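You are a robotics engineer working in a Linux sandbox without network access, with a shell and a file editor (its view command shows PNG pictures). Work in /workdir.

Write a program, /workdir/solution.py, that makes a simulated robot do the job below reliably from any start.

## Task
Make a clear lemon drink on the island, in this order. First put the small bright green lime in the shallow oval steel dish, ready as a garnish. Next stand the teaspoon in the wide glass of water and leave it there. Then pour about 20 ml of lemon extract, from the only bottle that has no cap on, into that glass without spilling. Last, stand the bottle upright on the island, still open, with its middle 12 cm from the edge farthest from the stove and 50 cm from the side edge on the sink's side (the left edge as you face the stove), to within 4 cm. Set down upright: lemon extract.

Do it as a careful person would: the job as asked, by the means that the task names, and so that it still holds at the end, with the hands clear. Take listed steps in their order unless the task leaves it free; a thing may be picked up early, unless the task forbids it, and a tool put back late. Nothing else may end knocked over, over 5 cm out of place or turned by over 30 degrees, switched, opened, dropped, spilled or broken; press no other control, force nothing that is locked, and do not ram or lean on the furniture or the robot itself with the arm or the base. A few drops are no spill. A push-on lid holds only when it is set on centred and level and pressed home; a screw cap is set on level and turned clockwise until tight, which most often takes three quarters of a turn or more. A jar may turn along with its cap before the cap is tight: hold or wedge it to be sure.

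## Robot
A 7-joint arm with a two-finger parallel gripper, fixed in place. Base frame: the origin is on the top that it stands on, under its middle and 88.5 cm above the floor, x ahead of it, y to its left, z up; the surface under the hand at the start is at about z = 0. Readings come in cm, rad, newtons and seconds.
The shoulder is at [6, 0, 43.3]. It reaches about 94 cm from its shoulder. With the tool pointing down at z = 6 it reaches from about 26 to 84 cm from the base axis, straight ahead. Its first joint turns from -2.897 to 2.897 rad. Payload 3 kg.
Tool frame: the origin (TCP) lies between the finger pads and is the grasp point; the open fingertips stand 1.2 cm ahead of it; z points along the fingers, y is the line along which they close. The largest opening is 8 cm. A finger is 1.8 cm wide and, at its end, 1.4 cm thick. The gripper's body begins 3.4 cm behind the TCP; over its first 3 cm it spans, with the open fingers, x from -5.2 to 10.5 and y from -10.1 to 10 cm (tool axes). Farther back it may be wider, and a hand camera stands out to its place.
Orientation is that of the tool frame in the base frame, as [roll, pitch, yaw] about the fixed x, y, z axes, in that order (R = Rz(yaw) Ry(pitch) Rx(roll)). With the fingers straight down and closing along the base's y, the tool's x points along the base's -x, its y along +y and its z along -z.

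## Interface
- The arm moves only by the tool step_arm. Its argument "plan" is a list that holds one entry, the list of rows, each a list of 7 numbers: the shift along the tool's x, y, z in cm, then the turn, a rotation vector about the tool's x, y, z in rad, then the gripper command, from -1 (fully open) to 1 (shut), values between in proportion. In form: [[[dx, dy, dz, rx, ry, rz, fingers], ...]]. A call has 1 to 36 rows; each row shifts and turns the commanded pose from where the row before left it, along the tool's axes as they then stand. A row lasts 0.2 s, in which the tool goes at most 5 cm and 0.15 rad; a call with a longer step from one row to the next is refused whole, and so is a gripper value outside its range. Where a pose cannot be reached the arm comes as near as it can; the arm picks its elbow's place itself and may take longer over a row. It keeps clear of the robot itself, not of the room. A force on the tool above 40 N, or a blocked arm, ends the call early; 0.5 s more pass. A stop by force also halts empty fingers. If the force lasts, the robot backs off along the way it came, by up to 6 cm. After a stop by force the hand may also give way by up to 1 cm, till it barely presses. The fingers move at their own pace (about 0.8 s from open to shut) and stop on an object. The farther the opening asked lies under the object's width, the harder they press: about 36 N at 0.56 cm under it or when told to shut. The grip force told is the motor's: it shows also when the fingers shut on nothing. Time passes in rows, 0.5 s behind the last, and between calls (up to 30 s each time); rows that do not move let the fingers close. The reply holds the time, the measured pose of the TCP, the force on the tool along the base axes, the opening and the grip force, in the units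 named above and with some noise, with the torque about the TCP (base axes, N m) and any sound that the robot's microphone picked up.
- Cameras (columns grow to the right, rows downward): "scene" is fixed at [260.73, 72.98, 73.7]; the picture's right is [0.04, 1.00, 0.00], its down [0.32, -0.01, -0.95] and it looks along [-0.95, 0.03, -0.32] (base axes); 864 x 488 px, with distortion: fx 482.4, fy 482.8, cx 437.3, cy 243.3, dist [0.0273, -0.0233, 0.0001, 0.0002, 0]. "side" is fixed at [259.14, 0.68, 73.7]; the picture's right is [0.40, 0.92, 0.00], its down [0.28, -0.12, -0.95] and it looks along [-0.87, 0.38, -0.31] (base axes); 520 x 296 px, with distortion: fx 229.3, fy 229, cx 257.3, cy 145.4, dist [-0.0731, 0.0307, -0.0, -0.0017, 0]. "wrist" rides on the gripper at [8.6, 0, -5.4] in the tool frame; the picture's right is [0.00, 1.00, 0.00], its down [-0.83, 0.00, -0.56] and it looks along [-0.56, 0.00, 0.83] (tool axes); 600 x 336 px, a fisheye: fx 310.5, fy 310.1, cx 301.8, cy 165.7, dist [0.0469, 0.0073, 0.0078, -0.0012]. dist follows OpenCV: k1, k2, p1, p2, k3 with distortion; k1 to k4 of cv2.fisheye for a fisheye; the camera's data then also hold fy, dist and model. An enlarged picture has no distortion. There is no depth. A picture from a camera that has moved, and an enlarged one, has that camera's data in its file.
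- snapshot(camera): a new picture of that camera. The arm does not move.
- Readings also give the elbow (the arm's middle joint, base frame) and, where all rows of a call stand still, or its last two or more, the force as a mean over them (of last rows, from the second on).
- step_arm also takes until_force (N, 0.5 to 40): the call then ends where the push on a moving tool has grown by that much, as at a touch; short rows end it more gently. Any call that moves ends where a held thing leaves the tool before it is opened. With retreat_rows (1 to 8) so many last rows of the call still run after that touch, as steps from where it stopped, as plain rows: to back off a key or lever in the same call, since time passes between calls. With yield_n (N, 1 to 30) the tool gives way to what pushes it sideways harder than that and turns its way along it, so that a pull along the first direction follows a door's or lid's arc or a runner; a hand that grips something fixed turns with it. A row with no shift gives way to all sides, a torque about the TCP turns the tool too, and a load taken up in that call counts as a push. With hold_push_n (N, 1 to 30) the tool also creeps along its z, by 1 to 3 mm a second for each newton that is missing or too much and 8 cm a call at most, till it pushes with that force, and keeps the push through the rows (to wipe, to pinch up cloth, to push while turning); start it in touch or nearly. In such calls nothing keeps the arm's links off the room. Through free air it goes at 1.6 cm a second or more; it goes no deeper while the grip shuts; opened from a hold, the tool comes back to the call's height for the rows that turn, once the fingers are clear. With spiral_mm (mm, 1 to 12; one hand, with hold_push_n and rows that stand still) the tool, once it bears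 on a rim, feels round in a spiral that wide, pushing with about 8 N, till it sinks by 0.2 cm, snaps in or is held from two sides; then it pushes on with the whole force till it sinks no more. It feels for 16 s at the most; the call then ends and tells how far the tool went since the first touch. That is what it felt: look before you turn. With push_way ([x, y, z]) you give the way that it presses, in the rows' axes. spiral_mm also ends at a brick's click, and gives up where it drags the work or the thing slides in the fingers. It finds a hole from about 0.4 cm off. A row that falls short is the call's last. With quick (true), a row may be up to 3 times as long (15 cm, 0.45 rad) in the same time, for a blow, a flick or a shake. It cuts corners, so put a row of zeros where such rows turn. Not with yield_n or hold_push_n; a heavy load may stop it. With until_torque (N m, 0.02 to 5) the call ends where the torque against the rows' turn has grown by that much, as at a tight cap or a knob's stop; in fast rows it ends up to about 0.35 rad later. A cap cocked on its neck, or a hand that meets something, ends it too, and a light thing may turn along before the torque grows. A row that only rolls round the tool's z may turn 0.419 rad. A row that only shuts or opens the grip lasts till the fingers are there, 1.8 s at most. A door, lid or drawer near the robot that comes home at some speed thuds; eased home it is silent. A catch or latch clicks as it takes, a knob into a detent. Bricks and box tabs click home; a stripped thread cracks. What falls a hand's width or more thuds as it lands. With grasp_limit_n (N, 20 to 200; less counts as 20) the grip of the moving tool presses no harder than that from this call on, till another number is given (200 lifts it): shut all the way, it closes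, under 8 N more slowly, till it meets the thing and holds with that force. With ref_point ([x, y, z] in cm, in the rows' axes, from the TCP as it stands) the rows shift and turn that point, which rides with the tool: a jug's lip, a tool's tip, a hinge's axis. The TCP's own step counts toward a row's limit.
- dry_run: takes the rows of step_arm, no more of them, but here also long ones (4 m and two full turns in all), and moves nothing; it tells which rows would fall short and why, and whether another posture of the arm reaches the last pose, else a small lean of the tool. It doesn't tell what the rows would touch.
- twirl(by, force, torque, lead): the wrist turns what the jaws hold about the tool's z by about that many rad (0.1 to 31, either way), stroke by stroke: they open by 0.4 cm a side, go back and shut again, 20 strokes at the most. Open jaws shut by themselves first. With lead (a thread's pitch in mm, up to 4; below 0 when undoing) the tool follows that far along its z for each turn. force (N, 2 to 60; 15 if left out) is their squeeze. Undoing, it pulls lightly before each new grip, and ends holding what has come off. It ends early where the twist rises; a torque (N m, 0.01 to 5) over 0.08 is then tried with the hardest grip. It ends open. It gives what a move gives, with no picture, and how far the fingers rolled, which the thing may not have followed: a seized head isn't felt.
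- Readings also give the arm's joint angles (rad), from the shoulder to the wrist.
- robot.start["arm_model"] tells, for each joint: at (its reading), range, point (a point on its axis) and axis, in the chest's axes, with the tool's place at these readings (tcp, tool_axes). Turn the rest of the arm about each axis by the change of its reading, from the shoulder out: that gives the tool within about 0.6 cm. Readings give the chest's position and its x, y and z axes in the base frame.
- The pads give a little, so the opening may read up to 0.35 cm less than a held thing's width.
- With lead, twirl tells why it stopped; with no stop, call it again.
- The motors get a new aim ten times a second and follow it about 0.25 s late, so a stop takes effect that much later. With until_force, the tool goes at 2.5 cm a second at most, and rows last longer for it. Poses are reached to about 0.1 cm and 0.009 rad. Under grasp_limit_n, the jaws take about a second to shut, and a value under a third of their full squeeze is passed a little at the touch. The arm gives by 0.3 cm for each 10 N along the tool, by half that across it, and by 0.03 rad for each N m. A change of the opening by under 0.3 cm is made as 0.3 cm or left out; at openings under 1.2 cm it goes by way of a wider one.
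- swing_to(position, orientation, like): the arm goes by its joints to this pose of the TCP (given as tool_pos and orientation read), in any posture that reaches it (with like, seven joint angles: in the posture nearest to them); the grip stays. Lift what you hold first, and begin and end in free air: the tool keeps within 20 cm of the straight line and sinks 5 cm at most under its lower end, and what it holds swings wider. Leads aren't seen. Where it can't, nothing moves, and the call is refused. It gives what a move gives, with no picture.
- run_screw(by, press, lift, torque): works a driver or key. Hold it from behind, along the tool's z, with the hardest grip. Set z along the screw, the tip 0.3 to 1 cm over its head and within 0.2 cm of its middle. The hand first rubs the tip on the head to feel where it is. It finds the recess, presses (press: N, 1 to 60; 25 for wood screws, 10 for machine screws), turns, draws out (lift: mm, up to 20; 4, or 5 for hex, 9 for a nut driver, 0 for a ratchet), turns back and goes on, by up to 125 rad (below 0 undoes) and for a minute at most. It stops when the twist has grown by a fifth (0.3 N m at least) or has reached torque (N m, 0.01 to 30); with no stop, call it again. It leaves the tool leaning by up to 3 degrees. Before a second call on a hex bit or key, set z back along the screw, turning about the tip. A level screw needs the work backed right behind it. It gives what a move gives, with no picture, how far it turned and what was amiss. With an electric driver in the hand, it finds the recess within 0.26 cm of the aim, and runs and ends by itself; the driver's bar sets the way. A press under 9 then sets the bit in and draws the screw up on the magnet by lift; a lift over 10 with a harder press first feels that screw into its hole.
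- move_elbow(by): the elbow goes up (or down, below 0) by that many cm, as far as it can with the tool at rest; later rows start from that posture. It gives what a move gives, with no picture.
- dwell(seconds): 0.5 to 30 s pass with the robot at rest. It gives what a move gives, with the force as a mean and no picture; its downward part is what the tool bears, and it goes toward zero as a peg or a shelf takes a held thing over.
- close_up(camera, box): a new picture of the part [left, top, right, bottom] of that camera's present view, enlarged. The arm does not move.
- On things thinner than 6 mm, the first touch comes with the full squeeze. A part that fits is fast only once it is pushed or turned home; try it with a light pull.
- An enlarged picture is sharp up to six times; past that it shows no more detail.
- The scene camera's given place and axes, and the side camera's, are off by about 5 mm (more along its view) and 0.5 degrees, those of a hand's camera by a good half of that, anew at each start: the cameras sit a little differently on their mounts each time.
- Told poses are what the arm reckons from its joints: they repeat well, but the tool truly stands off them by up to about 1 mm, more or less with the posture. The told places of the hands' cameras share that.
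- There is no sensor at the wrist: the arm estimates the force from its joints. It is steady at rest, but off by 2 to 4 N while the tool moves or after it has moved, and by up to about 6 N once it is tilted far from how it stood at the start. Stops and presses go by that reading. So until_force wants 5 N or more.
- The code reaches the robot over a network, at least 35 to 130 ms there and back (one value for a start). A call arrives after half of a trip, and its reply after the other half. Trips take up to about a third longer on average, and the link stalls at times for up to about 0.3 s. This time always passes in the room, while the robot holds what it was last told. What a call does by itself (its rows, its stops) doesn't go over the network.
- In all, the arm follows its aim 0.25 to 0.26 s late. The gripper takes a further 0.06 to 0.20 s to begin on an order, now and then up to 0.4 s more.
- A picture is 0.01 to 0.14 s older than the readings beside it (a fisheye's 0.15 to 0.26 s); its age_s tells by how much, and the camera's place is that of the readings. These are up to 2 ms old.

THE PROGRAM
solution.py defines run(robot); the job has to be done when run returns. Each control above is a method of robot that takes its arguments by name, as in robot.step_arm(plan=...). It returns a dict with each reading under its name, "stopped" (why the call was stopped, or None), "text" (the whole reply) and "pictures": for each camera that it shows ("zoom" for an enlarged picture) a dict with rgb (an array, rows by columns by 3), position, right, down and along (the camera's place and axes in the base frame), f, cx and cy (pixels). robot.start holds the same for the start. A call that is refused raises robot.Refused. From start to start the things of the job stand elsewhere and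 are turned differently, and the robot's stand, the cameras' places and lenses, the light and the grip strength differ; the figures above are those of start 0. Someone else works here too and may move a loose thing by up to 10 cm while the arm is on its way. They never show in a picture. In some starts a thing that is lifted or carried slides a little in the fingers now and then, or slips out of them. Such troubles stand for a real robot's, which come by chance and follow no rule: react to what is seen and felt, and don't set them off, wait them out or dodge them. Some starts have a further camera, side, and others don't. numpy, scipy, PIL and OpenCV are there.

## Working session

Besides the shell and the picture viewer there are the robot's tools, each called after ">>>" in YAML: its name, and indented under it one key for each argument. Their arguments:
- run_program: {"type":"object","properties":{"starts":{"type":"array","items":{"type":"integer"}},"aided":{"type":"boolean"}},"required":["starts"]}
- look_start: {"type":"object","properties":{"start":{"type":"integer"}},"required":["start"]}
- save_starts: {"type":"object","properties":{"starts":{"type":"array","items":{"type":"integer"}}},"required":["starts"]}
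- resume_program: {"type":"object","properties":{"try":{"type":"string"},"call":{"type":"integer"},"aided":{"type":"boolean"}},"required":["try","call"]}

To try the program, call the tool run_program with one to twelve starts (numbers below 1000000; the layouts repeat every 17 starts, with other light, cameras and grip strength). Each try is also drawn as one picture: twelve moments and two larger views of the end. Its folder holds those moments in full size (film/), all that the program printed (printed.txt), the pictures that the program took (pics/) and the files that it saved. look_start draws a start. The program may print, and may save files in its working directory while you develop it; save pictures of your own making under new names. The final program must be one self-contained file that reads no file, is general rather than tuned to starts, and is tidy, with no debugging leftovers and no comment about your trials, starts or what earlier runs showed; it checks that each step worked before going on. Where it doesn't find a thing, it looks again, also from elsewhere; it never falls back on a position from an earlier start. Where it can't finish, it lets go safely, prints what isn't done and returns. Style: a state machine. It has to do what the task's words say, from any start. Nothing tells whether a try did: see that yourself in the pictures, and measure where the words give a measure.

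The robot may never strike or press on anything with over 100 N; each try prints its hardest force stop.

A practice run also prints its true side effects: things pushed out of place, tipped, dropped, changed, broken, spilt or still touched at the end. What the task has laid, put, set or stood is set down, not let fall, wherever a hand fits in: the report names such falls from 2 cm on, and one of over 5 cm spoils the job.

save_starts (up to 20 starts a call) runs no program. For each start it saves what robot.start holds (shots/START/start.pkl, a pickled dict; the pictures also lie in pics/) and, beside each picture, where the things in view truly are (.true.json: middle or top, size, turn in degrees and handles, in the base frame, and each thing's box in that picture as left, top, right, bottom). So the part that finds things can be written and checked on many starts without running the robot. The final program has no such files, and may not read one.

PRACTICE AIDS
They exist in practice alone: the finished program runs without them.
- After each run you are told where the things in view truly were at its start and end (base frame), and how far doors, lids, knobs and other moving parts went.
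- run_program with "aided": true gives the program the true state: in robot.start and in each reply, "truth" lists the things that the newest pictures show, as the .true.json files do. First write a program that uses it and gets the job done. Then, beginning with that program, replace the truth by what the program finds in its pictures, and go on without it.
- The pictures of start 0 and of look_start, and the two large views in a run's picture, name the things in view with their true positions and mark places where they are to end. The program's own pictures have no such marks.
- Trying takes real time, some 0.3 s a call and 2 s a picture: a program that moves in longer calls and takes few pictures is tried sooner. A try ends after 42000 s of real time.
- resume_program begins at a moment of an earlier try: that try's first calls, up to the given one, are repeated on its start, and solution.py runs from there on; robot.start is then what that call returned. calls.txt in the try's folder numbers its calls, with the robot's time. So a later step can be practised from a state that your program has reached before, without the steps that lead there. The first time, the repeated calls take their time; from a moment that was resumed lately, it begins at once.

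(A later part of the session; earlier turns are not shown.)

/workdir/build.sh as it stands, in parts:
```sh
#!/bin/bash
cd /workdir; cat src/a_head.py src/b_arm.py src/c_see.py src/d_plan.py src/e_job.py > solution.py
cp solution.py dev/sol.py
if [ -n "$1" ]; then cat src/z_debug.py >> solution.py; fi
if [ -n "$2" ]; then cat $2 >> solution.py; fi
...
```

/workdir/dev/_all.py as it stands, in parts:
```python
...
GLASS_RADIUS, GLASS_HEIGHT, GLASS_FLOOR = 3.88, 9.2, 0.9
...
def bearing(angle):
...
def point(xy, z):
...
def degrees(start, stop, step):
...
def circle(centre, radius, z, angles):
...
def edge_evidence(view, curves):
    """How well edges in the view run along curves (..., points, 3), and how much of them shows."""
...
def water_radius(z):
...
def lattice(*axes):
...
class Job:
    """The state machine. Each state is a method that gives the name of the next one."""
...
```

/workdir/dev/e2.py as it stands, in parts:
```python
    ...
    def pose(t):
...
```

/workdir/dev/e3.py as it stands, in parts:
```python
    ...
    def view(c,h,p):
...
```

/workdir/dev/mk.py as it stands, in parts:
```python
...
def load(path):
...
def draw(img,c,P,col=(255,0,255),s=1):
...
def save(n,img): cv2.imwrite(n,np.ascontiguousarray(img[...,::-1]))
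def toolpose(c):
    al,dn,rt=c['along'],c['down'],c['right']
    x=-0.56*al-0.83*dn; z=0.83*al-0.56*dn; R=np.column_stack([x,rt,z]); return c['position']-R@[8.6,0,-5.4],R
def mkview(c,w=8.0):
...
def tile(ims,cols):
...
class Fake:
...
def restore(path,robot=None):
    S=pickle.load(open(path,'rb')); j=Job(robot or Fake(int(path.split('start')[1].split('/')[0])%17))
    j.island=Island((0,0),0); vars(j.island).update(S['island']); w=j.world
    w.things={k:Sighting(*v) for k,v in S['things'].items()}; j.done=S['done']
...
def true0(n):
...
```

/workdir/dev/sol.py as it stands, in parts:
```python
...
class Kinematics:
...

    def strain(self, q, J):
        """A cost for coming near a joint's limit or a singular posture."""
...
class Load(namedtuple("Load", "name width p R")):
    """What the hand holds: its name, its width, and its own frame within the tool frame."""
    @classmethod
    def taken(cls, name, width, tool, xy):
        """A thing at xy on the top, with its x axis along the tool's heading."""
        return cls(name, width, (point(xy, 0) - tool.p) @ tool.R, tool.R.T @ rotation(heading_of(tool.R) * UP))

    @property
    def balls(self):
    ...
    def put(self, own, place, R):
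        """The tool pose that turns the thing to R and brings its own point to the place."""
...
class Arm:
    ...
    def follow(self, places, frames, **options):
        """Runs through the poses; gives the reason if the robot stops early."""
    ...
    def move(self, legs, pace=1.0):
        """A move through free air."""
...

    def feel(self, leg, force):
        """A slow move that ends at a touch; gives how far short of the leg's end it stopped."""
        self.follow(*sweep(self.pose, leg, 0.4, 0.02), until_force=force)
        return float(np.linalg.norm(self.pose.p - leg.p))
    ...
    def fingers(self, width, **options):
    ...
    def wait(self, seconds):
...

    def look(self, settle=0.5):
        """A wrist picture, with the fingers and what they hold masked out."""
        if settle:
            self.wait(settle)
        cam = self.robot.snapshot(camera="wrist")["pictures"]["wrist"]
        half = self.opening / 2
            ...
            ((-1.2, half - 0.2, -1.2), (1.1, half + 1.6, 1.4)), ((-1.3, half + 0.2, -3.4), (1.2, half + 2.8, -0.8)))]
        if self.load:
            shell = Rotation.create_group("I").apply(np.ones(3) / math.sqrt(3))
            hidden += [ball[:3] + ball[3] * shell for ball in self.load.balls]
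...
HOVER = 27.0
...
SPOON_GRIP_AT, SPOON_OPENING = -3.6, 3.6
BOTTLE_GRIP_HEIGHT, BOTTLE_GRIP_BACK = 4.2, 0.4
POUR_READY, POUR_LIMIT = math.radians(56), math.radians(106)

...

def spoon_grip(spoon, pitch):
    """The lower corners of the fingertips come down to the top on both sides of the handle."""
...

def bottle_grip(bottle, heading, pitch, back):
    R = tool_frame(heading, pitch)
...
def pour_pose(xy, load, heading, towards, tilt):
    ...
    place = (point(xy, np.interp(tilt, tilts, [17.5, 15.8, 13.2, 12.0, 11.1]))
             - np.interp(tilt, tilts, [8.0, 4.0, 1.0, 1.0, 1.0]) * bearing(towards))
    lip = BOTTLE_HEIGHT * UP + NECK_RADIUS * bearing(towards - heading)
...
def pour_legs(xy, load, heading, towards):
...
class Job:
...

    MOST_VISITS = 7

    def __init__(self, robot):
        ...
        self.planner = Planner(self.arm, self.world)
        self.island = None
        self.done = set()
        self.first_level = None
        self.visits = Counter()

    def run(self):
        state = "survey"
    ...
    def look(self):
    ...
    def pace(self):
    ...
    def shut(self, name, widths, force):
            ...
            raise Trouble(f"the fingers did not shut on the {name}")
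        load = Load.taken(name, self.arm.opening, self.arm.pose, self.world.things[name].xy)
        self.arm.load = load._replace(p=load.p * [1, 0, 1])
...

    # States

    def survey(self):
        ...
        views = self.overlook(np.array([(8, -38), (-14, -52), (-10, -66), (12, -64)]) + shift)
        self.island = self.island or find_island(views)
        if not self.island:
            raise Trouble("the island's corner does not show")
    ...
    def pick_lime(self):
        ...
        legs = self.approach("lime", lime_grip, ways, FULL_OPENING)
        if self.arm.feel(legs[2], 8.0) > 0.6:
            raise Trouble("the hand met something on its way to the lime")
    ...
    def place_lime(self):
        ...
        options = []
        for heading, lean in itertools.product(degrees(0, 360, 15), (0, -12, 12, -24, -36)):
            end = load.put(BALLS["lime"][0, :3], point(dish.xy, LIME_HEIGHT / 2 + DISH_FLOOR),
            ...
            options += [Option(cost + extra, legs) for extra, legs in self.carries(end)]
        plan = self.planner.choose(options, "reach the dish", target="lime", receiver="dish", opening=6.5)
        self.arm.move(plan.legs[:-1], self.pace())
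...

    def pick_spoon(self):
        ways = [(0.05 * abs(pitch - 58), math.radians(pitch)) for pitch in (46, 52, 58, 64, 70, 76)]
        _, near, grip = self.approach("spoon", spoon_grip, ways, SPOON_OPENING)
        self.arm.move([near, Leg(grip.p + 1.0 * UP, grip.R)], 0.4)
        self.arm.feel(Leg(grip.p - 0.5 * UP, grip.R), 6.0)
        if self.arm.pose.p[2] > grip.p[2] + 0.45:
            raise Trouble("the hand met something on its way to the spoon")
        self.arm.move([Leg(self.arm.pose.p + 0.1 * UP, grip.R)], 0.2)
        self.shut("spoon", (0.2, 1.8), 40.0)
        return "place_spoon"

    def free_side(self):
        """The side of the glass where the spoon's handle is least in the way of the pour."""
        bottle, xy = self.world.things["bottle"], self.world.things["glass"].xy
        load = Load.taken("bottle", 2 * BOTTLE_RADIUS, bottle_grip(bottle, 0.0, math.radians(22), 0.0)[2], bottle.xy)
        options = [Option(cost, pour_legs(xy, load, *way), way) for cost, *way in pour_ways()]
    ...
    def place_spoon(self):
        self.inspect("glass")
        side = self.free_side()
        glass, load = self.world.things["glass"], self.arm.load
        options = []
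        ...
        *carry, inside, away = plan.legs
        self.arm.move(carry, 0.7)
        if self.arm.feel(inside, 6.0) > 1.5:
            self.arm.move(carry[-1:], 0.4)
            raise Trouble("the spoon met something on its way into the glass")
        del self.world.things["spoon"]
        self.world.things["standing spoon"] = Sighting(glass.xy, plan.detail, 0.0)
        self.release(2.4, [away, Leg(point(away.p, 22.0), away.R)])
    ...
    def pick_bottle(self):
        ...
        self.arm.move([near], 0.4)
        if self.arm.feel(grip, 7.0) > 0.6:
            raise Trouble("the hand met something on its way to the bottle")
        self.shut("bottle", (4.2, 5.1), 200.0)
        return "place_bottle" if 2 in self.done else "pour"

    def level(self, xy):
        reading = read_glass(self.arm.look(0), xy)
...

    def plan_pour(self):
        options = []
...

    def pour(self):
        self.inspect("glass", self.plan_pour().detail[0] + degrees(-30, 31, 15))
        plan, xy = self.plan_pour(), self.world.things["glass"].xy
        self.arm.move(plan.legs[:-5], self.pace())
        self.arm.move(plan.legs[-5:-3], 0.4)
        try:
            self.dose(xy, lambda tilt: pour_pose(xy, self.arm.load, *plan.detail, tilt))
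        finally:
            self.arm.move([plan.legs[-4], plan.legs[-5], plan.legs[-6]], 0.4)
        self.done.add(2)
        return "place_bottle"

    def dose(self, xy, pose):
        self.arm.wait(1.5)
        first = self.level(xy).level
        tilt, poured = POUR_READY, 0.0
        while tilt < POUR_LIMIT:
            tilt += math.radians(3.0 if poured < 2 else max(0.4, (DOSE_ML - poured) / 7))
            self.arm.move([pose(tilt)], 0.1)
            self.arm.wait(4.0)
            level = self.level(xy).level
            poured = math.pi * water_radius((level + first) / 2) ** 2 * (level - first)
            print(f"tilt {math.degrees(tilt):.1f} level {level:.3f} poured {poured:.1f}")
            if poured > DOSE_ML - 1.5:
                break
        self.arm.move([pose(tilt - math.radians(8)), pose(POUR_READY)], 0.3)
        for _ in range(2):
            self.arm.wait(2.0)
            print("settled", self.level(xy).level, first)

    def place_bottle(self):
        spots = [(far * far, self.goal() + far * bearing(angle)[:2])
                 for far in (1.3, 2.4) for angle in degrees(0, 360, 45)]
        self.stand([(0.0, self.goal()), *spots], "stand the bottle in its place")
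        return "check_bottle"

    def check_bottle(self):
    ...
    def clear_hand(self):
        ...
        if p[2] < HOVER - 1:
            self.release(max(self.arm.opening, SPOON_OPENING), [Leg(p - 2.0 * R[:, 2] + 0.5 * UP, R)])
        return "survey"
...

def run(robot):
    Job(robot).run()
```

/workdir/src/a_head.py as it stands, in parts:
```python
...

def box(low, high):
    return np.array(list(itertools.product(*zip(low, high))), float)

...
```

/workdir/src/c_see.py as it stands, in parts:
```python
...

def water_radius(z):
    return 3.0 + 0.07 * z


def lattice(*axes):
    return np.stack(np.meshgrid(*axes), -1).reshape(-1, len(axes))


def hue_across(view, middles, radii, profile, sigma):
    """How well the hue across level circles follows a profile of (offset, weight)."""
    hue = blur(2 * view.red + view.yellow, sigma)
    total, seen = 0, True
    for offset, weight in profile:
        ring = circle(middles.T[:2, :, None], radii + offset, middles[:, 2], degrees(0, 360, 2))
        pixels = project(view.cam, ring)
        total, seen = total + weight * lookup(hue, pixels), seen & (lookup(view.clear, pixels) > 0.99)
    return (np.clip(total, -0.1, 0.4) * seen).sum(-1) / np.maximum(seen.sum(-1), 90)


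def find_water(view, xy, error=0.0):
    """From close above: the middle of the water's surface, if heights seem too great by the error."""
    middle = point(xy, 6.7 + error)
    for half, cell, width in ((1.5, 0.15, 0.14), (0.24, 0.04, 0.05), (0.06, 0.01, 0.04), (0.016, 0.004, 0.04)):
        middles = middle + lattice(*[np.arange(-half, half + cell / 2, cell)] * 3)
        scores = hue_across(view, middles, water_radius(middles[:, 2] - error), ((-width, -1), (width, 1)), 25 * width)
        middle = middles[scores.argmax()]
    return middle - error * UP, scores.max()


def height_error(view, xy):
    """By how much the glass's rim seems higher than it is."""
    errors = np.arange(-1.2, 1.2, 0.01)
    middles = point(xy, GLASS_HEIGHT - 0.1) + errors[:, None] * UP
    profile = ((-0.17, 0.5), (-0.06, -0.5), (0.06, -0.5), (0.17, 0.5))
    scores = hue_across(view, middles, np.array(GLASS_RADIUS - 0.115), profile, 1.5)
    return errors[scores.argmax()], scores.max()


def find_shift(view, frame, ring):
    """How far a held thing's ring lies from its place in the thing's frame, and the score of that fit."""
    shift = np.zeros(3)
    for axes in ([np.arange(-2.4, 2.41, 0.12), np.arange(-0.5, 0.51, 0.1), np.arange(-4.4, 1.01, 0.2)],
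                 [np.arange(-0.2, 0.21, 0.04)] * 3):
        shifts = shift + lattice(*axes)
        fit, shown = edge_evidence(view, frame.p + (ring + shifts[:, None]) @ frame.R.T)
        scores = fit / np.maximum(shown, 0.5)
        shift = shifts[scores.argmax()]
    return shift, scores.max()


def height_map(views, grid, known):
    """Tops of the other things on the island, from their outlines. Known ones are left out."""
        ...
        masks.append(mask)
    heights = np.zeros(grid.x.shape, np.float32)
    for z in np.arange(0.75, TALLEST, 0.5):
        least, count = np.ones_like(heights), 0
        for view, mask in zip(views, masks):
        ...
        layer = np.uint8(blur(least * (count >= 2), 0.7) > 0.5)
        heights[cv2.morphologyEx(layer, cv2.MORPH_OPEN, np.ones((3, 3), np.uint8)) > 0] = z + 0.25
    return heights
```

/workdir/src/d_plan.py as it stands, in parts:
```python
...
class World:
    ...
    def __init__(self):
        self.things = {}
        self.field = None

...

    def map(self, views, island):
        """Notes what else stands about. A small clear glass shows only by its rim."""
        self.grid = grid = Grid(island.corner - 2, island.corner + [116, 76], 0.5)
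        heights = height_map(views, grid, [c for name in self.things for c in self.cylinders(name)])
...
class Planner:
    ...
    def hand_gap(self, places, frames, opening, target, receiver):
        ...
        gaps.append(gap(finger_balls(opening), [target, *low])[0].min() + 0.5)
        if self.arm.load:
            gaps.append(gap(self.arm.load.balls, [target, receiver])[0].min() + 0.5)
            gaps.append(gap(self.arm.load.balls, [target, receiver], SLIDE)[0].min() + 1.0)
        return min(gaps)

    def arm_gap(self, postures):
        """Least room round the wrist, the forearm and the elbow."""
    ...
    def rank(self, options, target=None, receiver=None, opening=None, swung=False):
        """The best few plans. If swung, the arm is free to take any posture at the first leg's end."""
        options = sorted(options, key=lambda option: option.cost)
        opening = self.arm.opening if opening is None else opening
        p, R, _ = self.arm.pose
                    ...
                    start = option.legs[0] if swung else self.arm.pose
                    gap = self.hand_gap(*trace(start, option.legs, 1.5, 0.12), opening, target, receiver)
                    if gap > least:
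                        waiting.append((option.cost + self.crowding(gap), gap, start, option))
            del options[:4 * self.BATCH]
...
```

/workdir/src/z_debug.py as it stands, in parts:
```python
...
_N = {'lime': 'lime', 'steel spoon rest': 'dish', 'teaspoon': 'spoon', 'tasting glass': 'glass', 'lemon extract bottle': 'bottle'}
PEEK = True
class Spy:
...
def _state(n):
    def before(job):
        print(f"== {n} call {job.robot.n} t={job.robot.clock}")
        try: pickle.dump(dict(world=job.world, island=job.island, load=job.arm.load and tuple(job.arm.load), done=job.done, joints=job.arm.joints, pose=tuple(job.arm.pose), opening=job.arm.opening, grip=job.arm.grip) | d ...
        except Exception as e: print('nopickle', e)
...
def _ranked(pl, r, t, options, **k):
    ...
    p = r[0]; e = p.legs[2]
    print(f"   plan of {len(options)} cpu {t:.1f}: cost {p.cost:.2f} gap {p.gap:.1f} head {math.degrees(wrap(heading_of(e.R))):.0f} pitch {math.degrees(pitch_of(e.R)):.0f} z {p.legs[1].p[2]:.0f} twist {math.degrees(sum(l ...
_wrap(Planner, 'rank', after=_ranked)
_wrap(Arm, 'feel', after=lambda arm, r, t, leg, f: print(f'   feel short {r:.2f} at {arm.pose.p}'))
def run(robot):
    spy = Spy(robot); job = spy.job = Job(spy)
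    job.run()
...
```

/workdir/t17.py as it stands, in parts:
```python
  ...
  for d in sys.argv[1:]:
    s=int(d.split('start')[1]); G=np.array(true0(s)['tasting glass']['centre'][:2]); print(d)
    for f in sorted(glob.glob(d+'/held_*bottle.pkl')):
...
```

View /workdir/v/m.png

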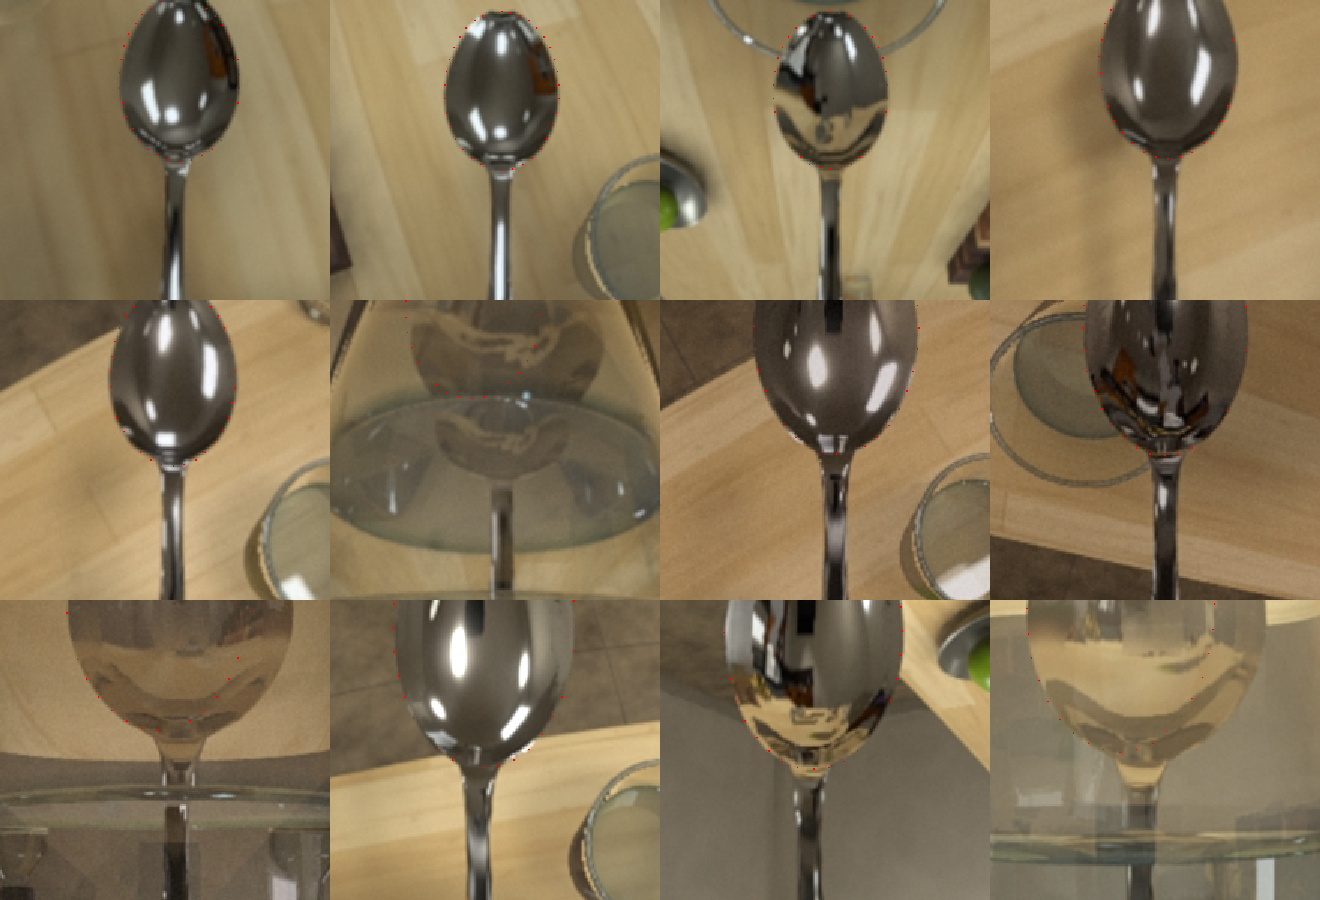

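```bash
cd /workdir && cat > t25.py <<'E'
from t17 import *
def glass_shows(view, xy):
    places = point(xy, 0) + lattice(*[np.arange(-1.2, 1.21, 0.08)] * 2, np.arange(-0.6, 0.61, 0.15))
    away = view.cam["position"][:2] - xy
    toward = math.atan2(away[1], away[0])
    heights = np.linspace(3.0, GLASS_HEIGHT - 0.3, 20); radii = water_radius(heights) + 0.22
    curves = [circle((0, 0), GLASS_RADIUS - 0.1, GLASS_HEIGHT - 0.1, degrees(0, 360, 10))]
    for side in (-1, 1):
        a = toward + side * np.arccos(np.minimum(radii / np.linalg.norm(away), 1))
        curves.append(np.column_stack([radii * np.cos(a), radii * np.sin(a), heights]))
    fit, shown = sum(np.array(edge_evidence(view, places[:, None] + c)) for c in curves) / 3
    s = fit / np.maximum(shown, 0.5); k = s.argmax()
    return s[k], places[k], np.concatenate(curves)
ims=[]
for s in (0,1,10,13):
    f=sorted(glob.glob(f'runs/010_start{s}/held_*spoon.pkl'))[-1]; h=pickle.load(open(f,'rb')); v=hview(h); G=np.array(true0(s)['tasting glass']['centre'][:2])
    sc,p,C=glass_shows(v,G); im=h['cam']['rgb'].copy(); draw(im,h['cam'],p+C,(255,0,0)); ims.append(im)
    print(s,'%.2f'%sc,p-point(G,0),'wrong',np.array([glass_shows(v,G+r*bearing(a)[:2])[0] for r in (3,6) for a in degrees(0,360,60)]))
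save('v/m.png',tile(ims,2))
K=Job(Fake(0)).arm.kinematics
print((K.points[5]-K.tcp)@K.tool,np.linalg.norm(K.points[3]-K.points[1])+np.linalg.norm(K.points[5]-K.points[3]),K.points[:2])
E
python3 t25.py
```

```text
0 0.69 [0.24 0.08 0.15] wrong [0.36 0.36 0.32 0.31 0.34 0.24 0.02 0.18 0.46 0.13 0.35 0.07]
1 0.63 [-0.48  0.08 -0.6 ] wrong [0.3  0.36 0.46 0.34 0.13 0.32 0.11 0.23 0.49 0.2  0.41 0.14]
10 0.61 [-0.4  -0.24  0.15] wrong [0.32 0.24 0.12 0.32 0.28 0.35 0.04 0.31 0.03 0.14 0.25 0.22]
13 0.54 [-0.32 -0.08  0.3 ] wrong [0.27 0.03 0.19 0.42 0.11 0.26 0.02 0.33 0.2  0.19 0.03 0.19]
[  5.21   7.09 -20.69] 71.93853245947233 [[ 5.97  0.01 43.3 ]
 [ 5.97  0.01 43.3 ]]
```

View /workdir/v/m.png

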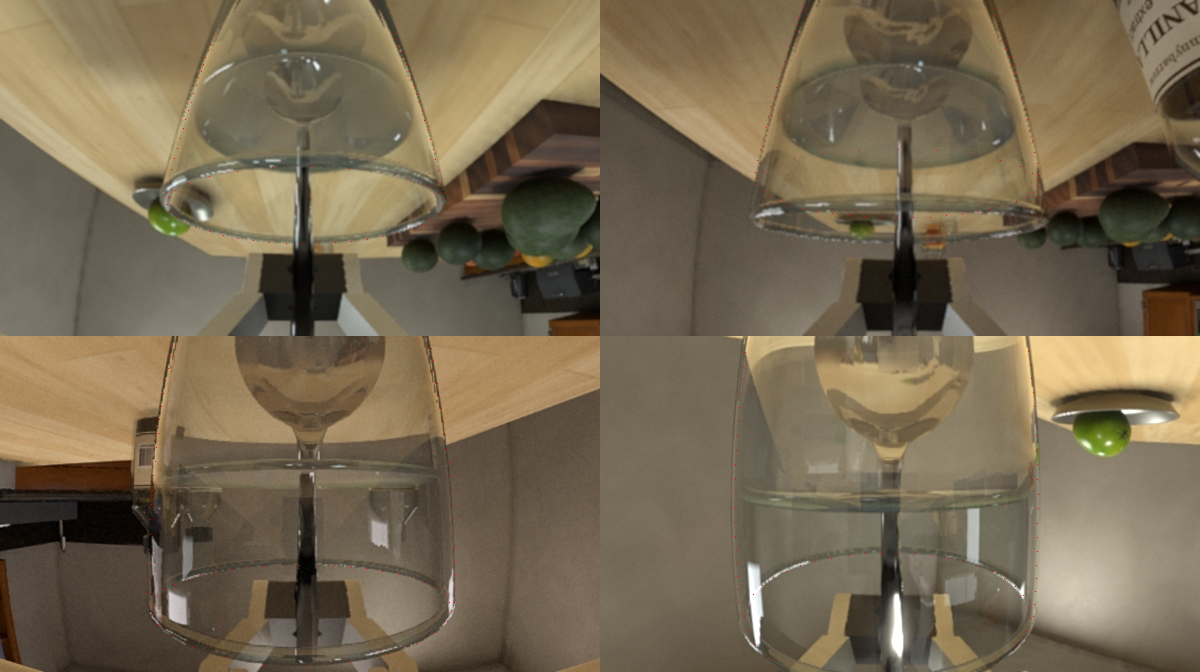

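```bash
cd /workdir && python3 - <<'E'
def sub(f,a,b):
    s=open(f).read(); assert s.count(a)==1,(f,a,s.count(a)); open(f,'w').write(s.replace(a,b))
def between(f,a,b,new):
    s=open(f).read(); i=s.index(a); j=s.index(b,i); open(f,'w').write(s[:i]+new+s[j:])
C,A,P,J,H='src/c_see.py','src/b_arm.py','src/d_plan.py','src/e_job.py','src/a_head.py'
# ---- seeing
between(C,'def lattice(','def height_map','''def hue_across(view, middles, radii, profile, sigma):
    """How well the hue across level circles follows a profile of (offset, weight)."""
    hue = blur(2 * view.red + view.yellow, sigma)
    total, seen = 0, True
    for offset, weight in profile:
        ring = circle(middles.T[:2, :, None], radii + offset, middles[:, 2], degrees(0, 360, 2))
        pixels = project(view.cam, ring)
        total, seen = total + weight * lookup(hue, pixels), seen & (lookup(view.clear, pixels) > 0.99)
    return (np.clip(total, -0.1, 0.4) * seen).sum(-1) / np.maximum(seen.sum(-1), 90)


def find_water(view, xy, error=0.0):
    """From close above: the middle of the water's surface, in a view that overstates heights by the error."""
    middle = point(xy, 6.7 + error)
    for half, cell, width in ((1.5, 0.15, 0.14), (0.24, 0.04, 0.05), (0.06, 0.01, 0.04), (0.016, 0.004, 0.04)):
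        middles = middle + lattice(*[np.arange(-half, half + cell / 2, cell)] * 3)
        radii = water_radius(middles[:, 2] - error)
        scores = hue_across(view, middles, radii, ((-width, -1), (width, 1)), 25 * width)
        middle = middles[scores.argmax()]
    if scores.max() < 0.08 or np.linalg.norm(middle[:2] - xy) > 1.3:
        raise Trouble("the water does not show below the bottle")
    return middle - error * UP


def height_error(view, xy):
    """By how much the view overstates the height of the glass's rim."""
    errors = np.arange(-1.3, 1.3, 0.01)
    middles = point(xy, GLASS_HEIGHT - 0.1) + errors[:, None] * UP
    profile = ((-0.17, 0.5), (-0.06, -0.5), (0.06, -0.5), (0.17, 0.5))
    scores = hue_across(view, middles, np.array(GLASS_RADIUS - 0.115), profile, 1.5)
    if scores.max() < 0.05:
        raise Trouble("the glass's rim does not show")
    return errors[scores.argmax()]


def outline_fit(view, frame, curves, shifts):
    """How well curves, given in a frame, fit the edges in the view at each shift."""
    fit, shown = np.mean([edge_evidence(view, frame.p + (curve + shifts[:, None]) @ frame.R.T)
                          for curve in curves], 0)
    return fit / np.maximum(shown, 0.5)


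def glass_stands_at(view, xy):
    """From close beside it: whether the glass's rim and flanks are at xy."""
    away = view.cam["position"][:2] - xy
    heights = np.linspace(3.0, GLASS_HEIGHT - 0.3, 20)
    radii = water_radius(heights) + 0.22
    curves = [circle((0, 0), GLASS_RADIUS - 0.1, GLASS_HEIGHT - 0.1, degrees(0, 360, 10))]
    for side in (-1, 1):
        angles = math.atan2(away[1], away[0]) + side * np.arccos(np.minimum(radii / np.linalg.norm(away), 1))
        curves.append(np.column_stack([radii * np.cos(angles), radii * np.sin(angles), heights]))
    shifts = lattice(*[np.arange(-1.2, 1.21, 0.08)] * 2, np.arange(-0.75, 0.76, 0.15))
    return outline_fit(view, Leg(point(xy, 0), np.eye(3)), curves, shifts).max() > 0.45


def has_slid(view, name, frame):
    """Whether the held spoon or bottle clearly shows elsewhere than in the frame where it was taken."""
    angles = degrees(0, 360, 12)
    if name == "spoon":
        x, y = np.cos(angles), np.sin(angles)
        curves, least, margin = [np.column_stack([4.75 + 2.25 * x, 1.42 * y, 1.15 - 0.2 * x])], 0.42, 0.2
    else:
        curves, least, margin = [circle((0, 0), radius - wall, z, angles) for wall in (0, 0.21) for radius, z in (
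            (NECK_RADIUS, BOTTLE_HEIGHT), (NECK_RADIUS, NECK_START), (BOTTLE_RADIUS, BOTTLE_SHOULDER - 0.07))], 0, 0.05
    shifts = lattice(np.arange(-1.0, 1.21, 0.05), np.arange(-0.6, 0.61, 0.05), np.arange(-3.5, 1.11, 0.15))
    scores = outline_fit(view, frame, curves, shifts)
    in_place = scores[shifts[:, 2] > (-1.5 if name == "spoon" else -0.9)].max()
    return in_place < max(least, scores.max() - margin)


''')
sub(H,'''def box(low, high):''','''def lattice(*axes):
    return np.stack(np.meshgrid(*axes), -1).reshape(-1, len(axes))


def box(low, high):''')
sub(H,"    return np.array(list(itertools.product(*zip(low, high))), float)","    return lattice(*zip(low, high))")
sub(C,'''    heights = np.zeros(grid.x.shape, np.float32)
''','''    heights = np.zeros(grid.x.shape, np.float32)
    feet = np.zeros(grid.x.shape, bool)
''')
sub(C,'''        heights[cv2.morphologyEx(layer, cv2.MORPH_OPEN, np.ones((3, 3), np.uint8)) > 0] = z + 0.25
    return heights
''','''        layer = cv2.morphologyEx(layer, cv2.MORPH_OPEN, np.ones((3, 3), np.uint8)) > 0
        heights[layer] = z + 0.25
        feet |= layer & (z < 4.5)
    return heights * ndimage.binary_dilation(feet, iterations=3)
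''')
sub(C,'''def water_radius(z):
    return 3.0 + 0.07 * z
''','''def water_radius(z):
    return 3.0 + 0.07 * z


def water_between(low, high):
    return math.pi * water_radius((low + high) / 2) ** 2 * (high - low)
''')
# ---- arm
sub(A,'''    def strain(self, q, J):''','''    def too_far(self, p, R):
        """Whether the wrist of that tool pose lies beyond the stretched arm."""
        wrist, shoulder = (self.points[5] - self.tcp) @ self.tool, (self.shoulder - p) @ R
        span = np.linalg.norm(self.points[[1, 5]] - self.points[3], axis=1).sum()
        return math.hypot(math.hypot(*shoulder[:2]) - math.hypot(*wrist[:2]), shoulder[2] - wrist[2]) > span

    def strain(self, q, J):''')
sub(A,'''    def taken(cls, name, width, tool, xy):
        """A thing at xy on the top, with its x axis along the tool's heading."""
        return cls(name, width, (point(xy, 0) - tool.p) @ tool.R, tool.R.T @ rotation(heading_of(tool.R) * UP))
''','''    def taken(cls, name, width, tool, seen):
        """A thing on the top, centred by the fingers. Its x axis lies along the tool's heading or against it."""
        heading = heading_of(tool.R)
        if name == "spoon" and math.cos(seen.angle - heading) < 0:
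            heading += math.pi
        return cls(name, width, (point(seen.xy, 0) - tool.p) @ tool.R * [1, 0, 1], tool.R.T @ rotation(heading * UP))

    def frame(self, tool):
        return Leg(tool.p + tool.R @ self.p, tool.R @ self.R)
''')
sub(A,'''    def feel(self, leg, force):
        """A slow move that ends at a touch; gives how far short of the leg's end it stopped."""
        self.follow(*sweep(self.pose, leg, 0.4, 0.02), until_force=force)''','''    def feel(self, leg, step):
        """A move in small steps that ends at a touch; gives how far short of the leg's end it stopped."""
        self.follow(*sweep(self.pose, leg, step, 0.02), until_force=7.0)''')
sub(A,'''    def look(self, settle=0.5):
        """A wrist picture, with the fingers and what they hold masked out."""
        if settle:
            self.wait(settle)
''','''    def look(self, settle=0.5, at_load=False):
        """A wrist picture with the fingers masked out, and also the load unless it is to be looked at."""
        self.wait(settle)
''')
sub(A,"        if self.load:\n            shell","        if self.load and not at_load:\n            shell")
# ---- planner
sub(P,"        self.things = {}\n        self.field = None","        self.island = None\n        self.things = {}\n        self.field = None")
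sub(P,"    def map(self, views, island):","    def map(self, views):")
sub(P,"        self.grid = grid = Grid(island.corner - 2","        island = self.island\n        self.grid = grid = Grid(island.corner - 2")
sub(P,'''    def arm_gap(self, postures):''','''    def exposure(self, places, frames, ignore):
        """How far the load travels over spots where it would not land on the bare top."""
        if not self.arm.load:
            return 0.0
        below = (places + frames @ self.arm.load.balls[:, :3].mean(0)) * [1, 1, 0]
        room = np.minimum(self.world.distance(below + 0.5 * UP, ignore), self.world.island.inset(below))
        return np.linalg.norm(np.diff(below, axis=0), axis=1) @ ramp(room[1:], 5.0, 1.0)

    def arm_gap(self, postures):''')
sub(P,'''        options = sorted(options, key=lambda option: option.cost)
''','''        options = [option for option in sorted(options, key=lambda option: option.cost)
                   if not any(self.arm.kinematics.too_far(leg.p, leg.R) for leg in option.legs)]
''')
sub(P,'''                    gap = self.hand_gap(*trace(start, option.legs, 1.5, 0.12), opening, target, receiver)
                    if gap > least:
                        waiting.append((option.cost + self.crowding(gap), gap, start, option))''','''                    path = trace(start, option.legs, 1.5, 0.12)
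                    gap = self.hand_gap(*path, opening, target, receiver)
                    if gap > least:
                        cost = option.cost + self.crowding(gap) + 0.1 * self.exposure(*path, [target, receiver])
                        waiting.append((cost, gap, start, option))''')
# ---- job
s=open(J).read().replace('self.island','self.world.island'); open(J,'w').write(s)
sub(J,"        self.world.island = None\n","")
sub(J,"self.world.map(views, self.world.island)","self.world.map(views)")
sub(J,"BOTTLE_GRIP_HEIGHT, BOTTLE_GRIP_BACK = 4.2, 0.4\nPOUR_READY, POUR_LIMIT = math.radians(56), math.radians(106)",
"""BOTTLE_GRIP_HEIGHT, BOTTLE_GRIP_BACK = 4.5, 0.1
POUR_READY, POUR_FIRST, POUR_LIMIT = np.radians([56, 70, 108])
MOST_ML_PER_RAD = 250.0  # a little more than the bottle gives when it is tilted further""")
between(J,'def spoon_grip','def bottle_grip','''def spoon_grip(spoon, pitch, backwards):
    """The lower corners of the fingertips come down to the top on both sides of the handle."""
    R = tool_frame(spoon.angle + math.pi * backwards, pitch)
    grip = point(spoon.xy, 0.1) + (-1.0 if backwards else SPOON_GRIP_AT) * bearing(spoon.angle) - R @ [-0.9, 0, 1.2]
    return [Leg(point(grip, HOVER), R), Leg(grip + 7.0 * UP, R), Leg(grip, R)]


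''')
sub(J,"[8.0, 4.0, 1.0, 1.0, 1.0]","[8.0, 4.0, 1.0, 0.8, 0.6]")
sub(J,"    MOST_VISITS = 7","    MOST_VISITS = 12")
sub(J,"        self.first_level = None\n","        self.first_level = None\n        self.tilt = POUR_FIRST\n        self.failures = 0\n")
between(J,'''        load = Load.taken(name, self.arm.opening''','    # States','''        self.arm.load = Load.taken(name, self.arm.opening, self.arm.pose, self.world.things[name])
        self.failures = 0
        self.arm.move([Leg(self.arm.pose.p + 4.0 * UP, self.arm.pose.R)], 0.3)

    def check_grip(self):
        load = self.arm.load
        if has_slid(self.arm.look(at_load=True), load.name, load.frame(self.arm.pose)):
            self.failures = self.MOST_FAILURES
            raise Trouble(f"the {load.name} has slid in the fingers")

    def lower(self, leg, margin):
        """Lowers the load until it stands; raises if it meets something too high."""
        near = Leg(leg.p + (margin + 0.5) * UP, leg.R)
        if self.arm.pose.p[2] < near.p[2] or self.arm.feel(near, 0.5) < 0.6:
            self.arm.feel(Leg(leg.p - 0.8 * UP, leg.R), 0.2)
        if self.arm.pose.p[2] > leg.p[2] + margin:
            self.arm.move([Leg(self.arm.pose.p + 3.0 * UP, leg.R)], 0.3)
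            raise Trouble("something is in the way below")

    def release(self, opening, away):
        self.arm.load = None
        self.arm.fingers(opening)
        self.arm.move(away, 0.4)

    def stand(self, spots, what):
        """Sets the load down as it was taken, at the best of the spots (cost, xy, heading)."""
        load, options = self.arm.load, []
        opening = min(FULL_OPENING, load.width + 3.5)
        for (cost, xy, heading), back in itertools.product(spots, (4.5, 1.5)):
            end = load.put(np.zeros(3), point(xy, 0), rotation(heading * UP))
            clear = end.p - back * end.R[:, 2]
            away = [Leg(clear, end.R), Leg(point(clear, 20.0), end.R)]
            options += [Option(cost + extra + 0.6 * (back < 2), legs + away, Sighting(xy, heading, 0.0))
                        for extra, legs in self.carries(end)]
        plan = self.planner.choose(options, what, target=load.name, opening=opening)
        self.arm.move(plan.legs[:-3], self.pace())
        self.lower(plan.legs[-3], SLIDE + 0.5)
        self.world.things[load.name] = plan.detail
        higher = self.arm.pose.p - plan.legs[-3].p
        self.release(opening, [Leg(leg.p + higher, leg.R) for leg in plan.legs[-2:]])

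    def put_aside(self):
        """Sets the load down on a free spot near the hand, where it is easy to take again."""
        load, spots = self.arm.load, []
        below = load.frame(self.arm.pose).p
        for xy in below[:2] + lattice(*[np.arange(-24, 25, 6.0)] * 2):
            out = xy - self.arm.kinematics.shoulder[:2]
            room = min(self.world.island.inset(xy), self.world.distance(point(xy, 1.0)[None], [load.name])[0])
            cost = (0.1 * np.linalg.norm(xy - below[:2]) + 0.3 * max(abs(np.linalg.norm(out) - 56) - 10, 0)
                    + 0.5 * max(13.0 - room, 0))
            for heading in degrees(0, 360, 20) if room > 4.0 else ():
                askew = abs(wrap(heading - math.atan2(out[1], out[0]))) if load.name == "spoon" else 0.0
                spots.append((cost + 3.0 * max(askew - 1.0, 0), xy, heading))
        self.stand(sorted(spots, key=lambda spot: spot[0])[:300], "set it aside")

''')
sub(J,"    MOST_VISITS = 12","    MOST_VISITS = 12\n    MOST_FAILURES = 2")
sub(J,"self.arm.feel(legs[2], 8.0) > 0.6","self.arm.feel(legs[2], 0.35) > 0.6")
between(J,'''        for heading, lean in itertools.product(degrees(0, 360, 15), (0, -12''','''        plan = self.planner.choose(options, "reach the dish"''','''        out = dish.xy - self.arm.kinematics.shoulder[:2]
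        outward, taken = math.atan2(out[1], out[0]), pitch_of(load.R.T)
        for heading, pitch, short in itertools.product(outward + degrees(0, 360, 15),
                                                       np.radians([46, 52, 60, 75, 90]), (0.0, 1.0, 1.8)):
            end = load.put(BALLS["lime"][0, :3], point(dish.xy, LIME_HEIGHT / 2 + DISH_FLOOR) - short * bearing(outward),
                           tool_frame(heading, pitch) @ load.R)
            cost = 2.3 * abs(pitch - taken) + 0.6 * abs(math.cos(heading - dish.angle)) + short ** 2
            options += [Option(cost + extra, legs) for extra, legs in self.carries(end)]
''')
between(J,'    def pick_spoon','    def free_side','''    def pick_spoon(self):
        """A spoon that can only be taken backwards is first laid down the other way round."""
        ways = [(0.05 * abs(pitch - 58), math.radians(pitch), False) for pitch in (46, 52, 58, 64, 70, 76)]
        ways += [(8 + 0.05 * abs(pitch - 80), math.radians(pitch), True) for pitch in (60, 70, 80, 90)]
        _, near, grip = self.approach("spoon", spoon_grip, ways, SPOON_OPENING)
        self.arm.move([near, Leg(grip.p + 1.0 * UP, grip.R)], 0.4)
        self.arm.feel(Leg(grip.p - 0.5 * UP, grip.R), 0.1)
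        if self.arm.pose.p[2] > grip.p[2] + 0.45:
            raise Trouble("the hand met something on its way to the spoon")
        self.arm.move([Leg(self.arm.pose.p + 0.05 * UP, grip.R)], 0.2)
        self.shut("spoon", (0.2, 1.8), 40.0)
        return "place_spoon" if self.arm.load.R[2, 0] > 0.1 else "set_aside"

''')
sub(J,"bottle_grip(bottle, 0.0, math.radians(22), 0.0)[2], bottle.xy)","bottle_grip(bottle, 0.0, math.radians(22), 0.0)[2], bottle)")
sub(J,'''        self.inspect("glass")
        side = self.free_side()
''','''        confirmed = self.inspect("glass") < 1.0 and self.failures > 0
        self.check_grip()
        side = self.free_side()
''')
sub(J,'''        self.arm.move(carry, 0.7)
        if self.arm.feel(inside, 6.0) > 1.5:
            self.arm.move(carry[-1:], 0.4)
            raise Trouble("the spoon met something on its way into the glass")
''','''        self.arm.move(carry, 0.7)
        self.check_grip()
        if self.arm.feel(inside, 0.4) > 1.5 or not (confirmed or glass_stands_at(self.arm.look(), glass.xy)):
            self.arm.move([Leg(carry[-1].p, carry[-1].R)], 0.4)
            raise Trouble("the spoon did not go into the glass")
''')
sub(J,"self.arm.feel(grip, 7.0) > 0.6","self.arm.feel(grip, 0.35) > 0.6")
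between(J,'    def level(self, xy):','    def plan_pour','')
between(J,'    def pour(self):','    def place_bottle','''    def pour(self):
        self.inspect("glass", self.plan_pour().detail[0] + degrees(-30, 31, 15))
        self.check_grip()
        plan, xy, load = self.plan_pour(), self.world.things["glass"].xy, self.arm.load
        self.arm.move(plan.legs[:-5], self.pace())
        self.check_grip()
        upright, half_way, ready = pour_legs(xy, load, *plan.detail)[:3]
        self.arm.move([half_way, ready], 0.4)
        try:
            self.dose(xy, lambda tilt: pour_pose(xy, load, *plan.detail, tilt))
        finally:
            self.arm.move([ready, half_way, upright], 0.4)
        self.done.add(2)
        return "place_bottle"

    def dose(self, xy, pose):
        """Tilts a little further each time, and back to read the water's level, till the dose is in."""
        view = self.arm.look(2.0)
        error = height_error(view, find_water(view, xy))
        while True:
            level = find_water(view, xy, error)[2]
            self.first_level = self.first_level or level
            missing = DOSE_ML - water_between(self.first_level, level)
            if missing < 1.5:
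                return
            if self.tilt > POUR_LIMIT:
                raise Trouble("the bottle gives no more")
            self.tilt += min(missing, DOSE_ML) / MOST_ML_PER_RAD
            way = [pose(tilt) for tilt in np.linspace(POUR_READY, self.tilt - 0.1, 4)]
            self.arm.move(way[1:], 0.45)
            self.arm.move([pose(self.tilt)], 0.1)
            self.arm.wait(3.0)
            self.arm.move(way[::-1], 0.45)
            view = self.arm.look(2.5)

''')
sub(J,'''        self.stand([(0.0, self.goal()), *spots], "stand the bottle in its place")''','''        self.stand([(*spot, heading) for spot in [(0.0, self.goal()), *spots] for heading in degrees(0, 360, 15)],
                   "stand the bottle in its place")''')
sub(J,'''        if self.arm.load:
            return state if self.visits[state] < 3 and not state.startswith("pick") else "set_aside"
''','''        self.failures += 1
        if self.arm.load:
            return state if self.failures < self.MOST_FAILURES and not state.startswith("pick") else "set_aside"
''')
sub(J,"self.release(max(self.arm.opening, SPOON_OPENING), [","self.release(np.clip(self.arm.opening + 2.5, 2.4, FULL_OPENING), [")
sub(J,'''        self.shut("bottle", (4.2, 5.1), 200.0)
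''','''        self.shut("bottle", (4.2, 5.1), 200.0)
        self.tilt = max(POUR_FIRST, self.tilt - 0.07)
''')
# debug
Z='src/z_debug.py'
s=open(Z).read().replace('job.island','job.world.island').replace("lambda arm, r, t, leg, f:","lambda arm, r, t, leg, step:").replace('PEEK = True','PEEK = False')
s=s.replace("np.degrees(p.detail) if p.detail is not None else ''","np.round(np.degrees(p.detail)) if p.detail is not None and not isinstance(p.detail, Sighting) else p.detail")
s=s.replace("def run(robot):",'''def _watch(name, show):
    f = globals()[name]
    def g(*a):
        r = f(*a); print('   ' + show(r, *a)); return r
    globals()[name] = g
_watch('water_between', lambda r, a, b: f'tilt {math.degrees(JOB.tilt):.1f} level {b:.3f} poured {r:.1f}')
_watch('height_error', lambda r, v, xy: f'height error {r:.2f} water {xy}')
_watch('outline_fit', lambda r, v, fr, c, sh: f'outline #{JOB.robot.n} n{len(c)} best {r.max():.2f} at {sh[r.argmax()]} in place {r[sh[:, 2] > -0.9].max():.2f}')
def run(robot):
    global JOB''').replace("job = spy.job = Job(spy)","JOB = job = spy.job = Job(spy)")
open(Z,'w').write(s)
s=open('dev/mk.py').read().replace("j.island=Island((0,0),0); vars(j.island).update(S['island']); w=j.world","w=j.world; w.island=j.island=Island((0,0),0); vars(j.island).update(S['island'])"); open('dev/mk.py','w').write(s)
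E
./build.sh debug && python3 -m pyflakes dev/sol.py 2>&1 | head; cat > t13.py <<'E'
import sys; sys.path.insert(0,'dev')
from mk import *
class Stop(Exception): pass
def show(legs,p=0):
    print([ (l.p,round(math.degrees(heading_of(l.R))),round(math.degrees(pitch_of(l.R)))) for l in legs]); raise Stop
def go(f,fn):
    j=restore(f); j.inspect=lambda *a:0; j.arm.move=show; j.arm.swing=lambda l,q:show([l]); j.arm.fingers=lambda *a:0; j.rise=lambda:0
    t=time.time()
    try: getattr(j,fn)()
    except Stop: print('%.1fs'%(time.time()-t))
go(sorted(glob.glob('runs/010_start4/state_*place_lime.pkl'))[1],'place_lime')
go(sorted(glob.glob('runs/010_start12/state_*pick_spoon.pkl'))[0],'pick_spoon')
go(sorted(glob.glob('runs/010_start1/state_*set_aside.pkl'))[0],'put_aside')
E
python3 t13.py
```

```text
python3.13: No module named pyflakes
[(array([ 66.29, -55.14,  15.02]), 20, 50), (array([ 72.97, -51.81,   7.  ]), -8, 46)]
0.6s
[(array([ 68.14, -34.29,  27.  ]), -14, 60)]
0.0s
[(array([ 13.09, -55.34,  10.93]), 135, 23), (array([ 31.2 , -49.07,   8.5 ]), 180, 23)]
0.8s
```

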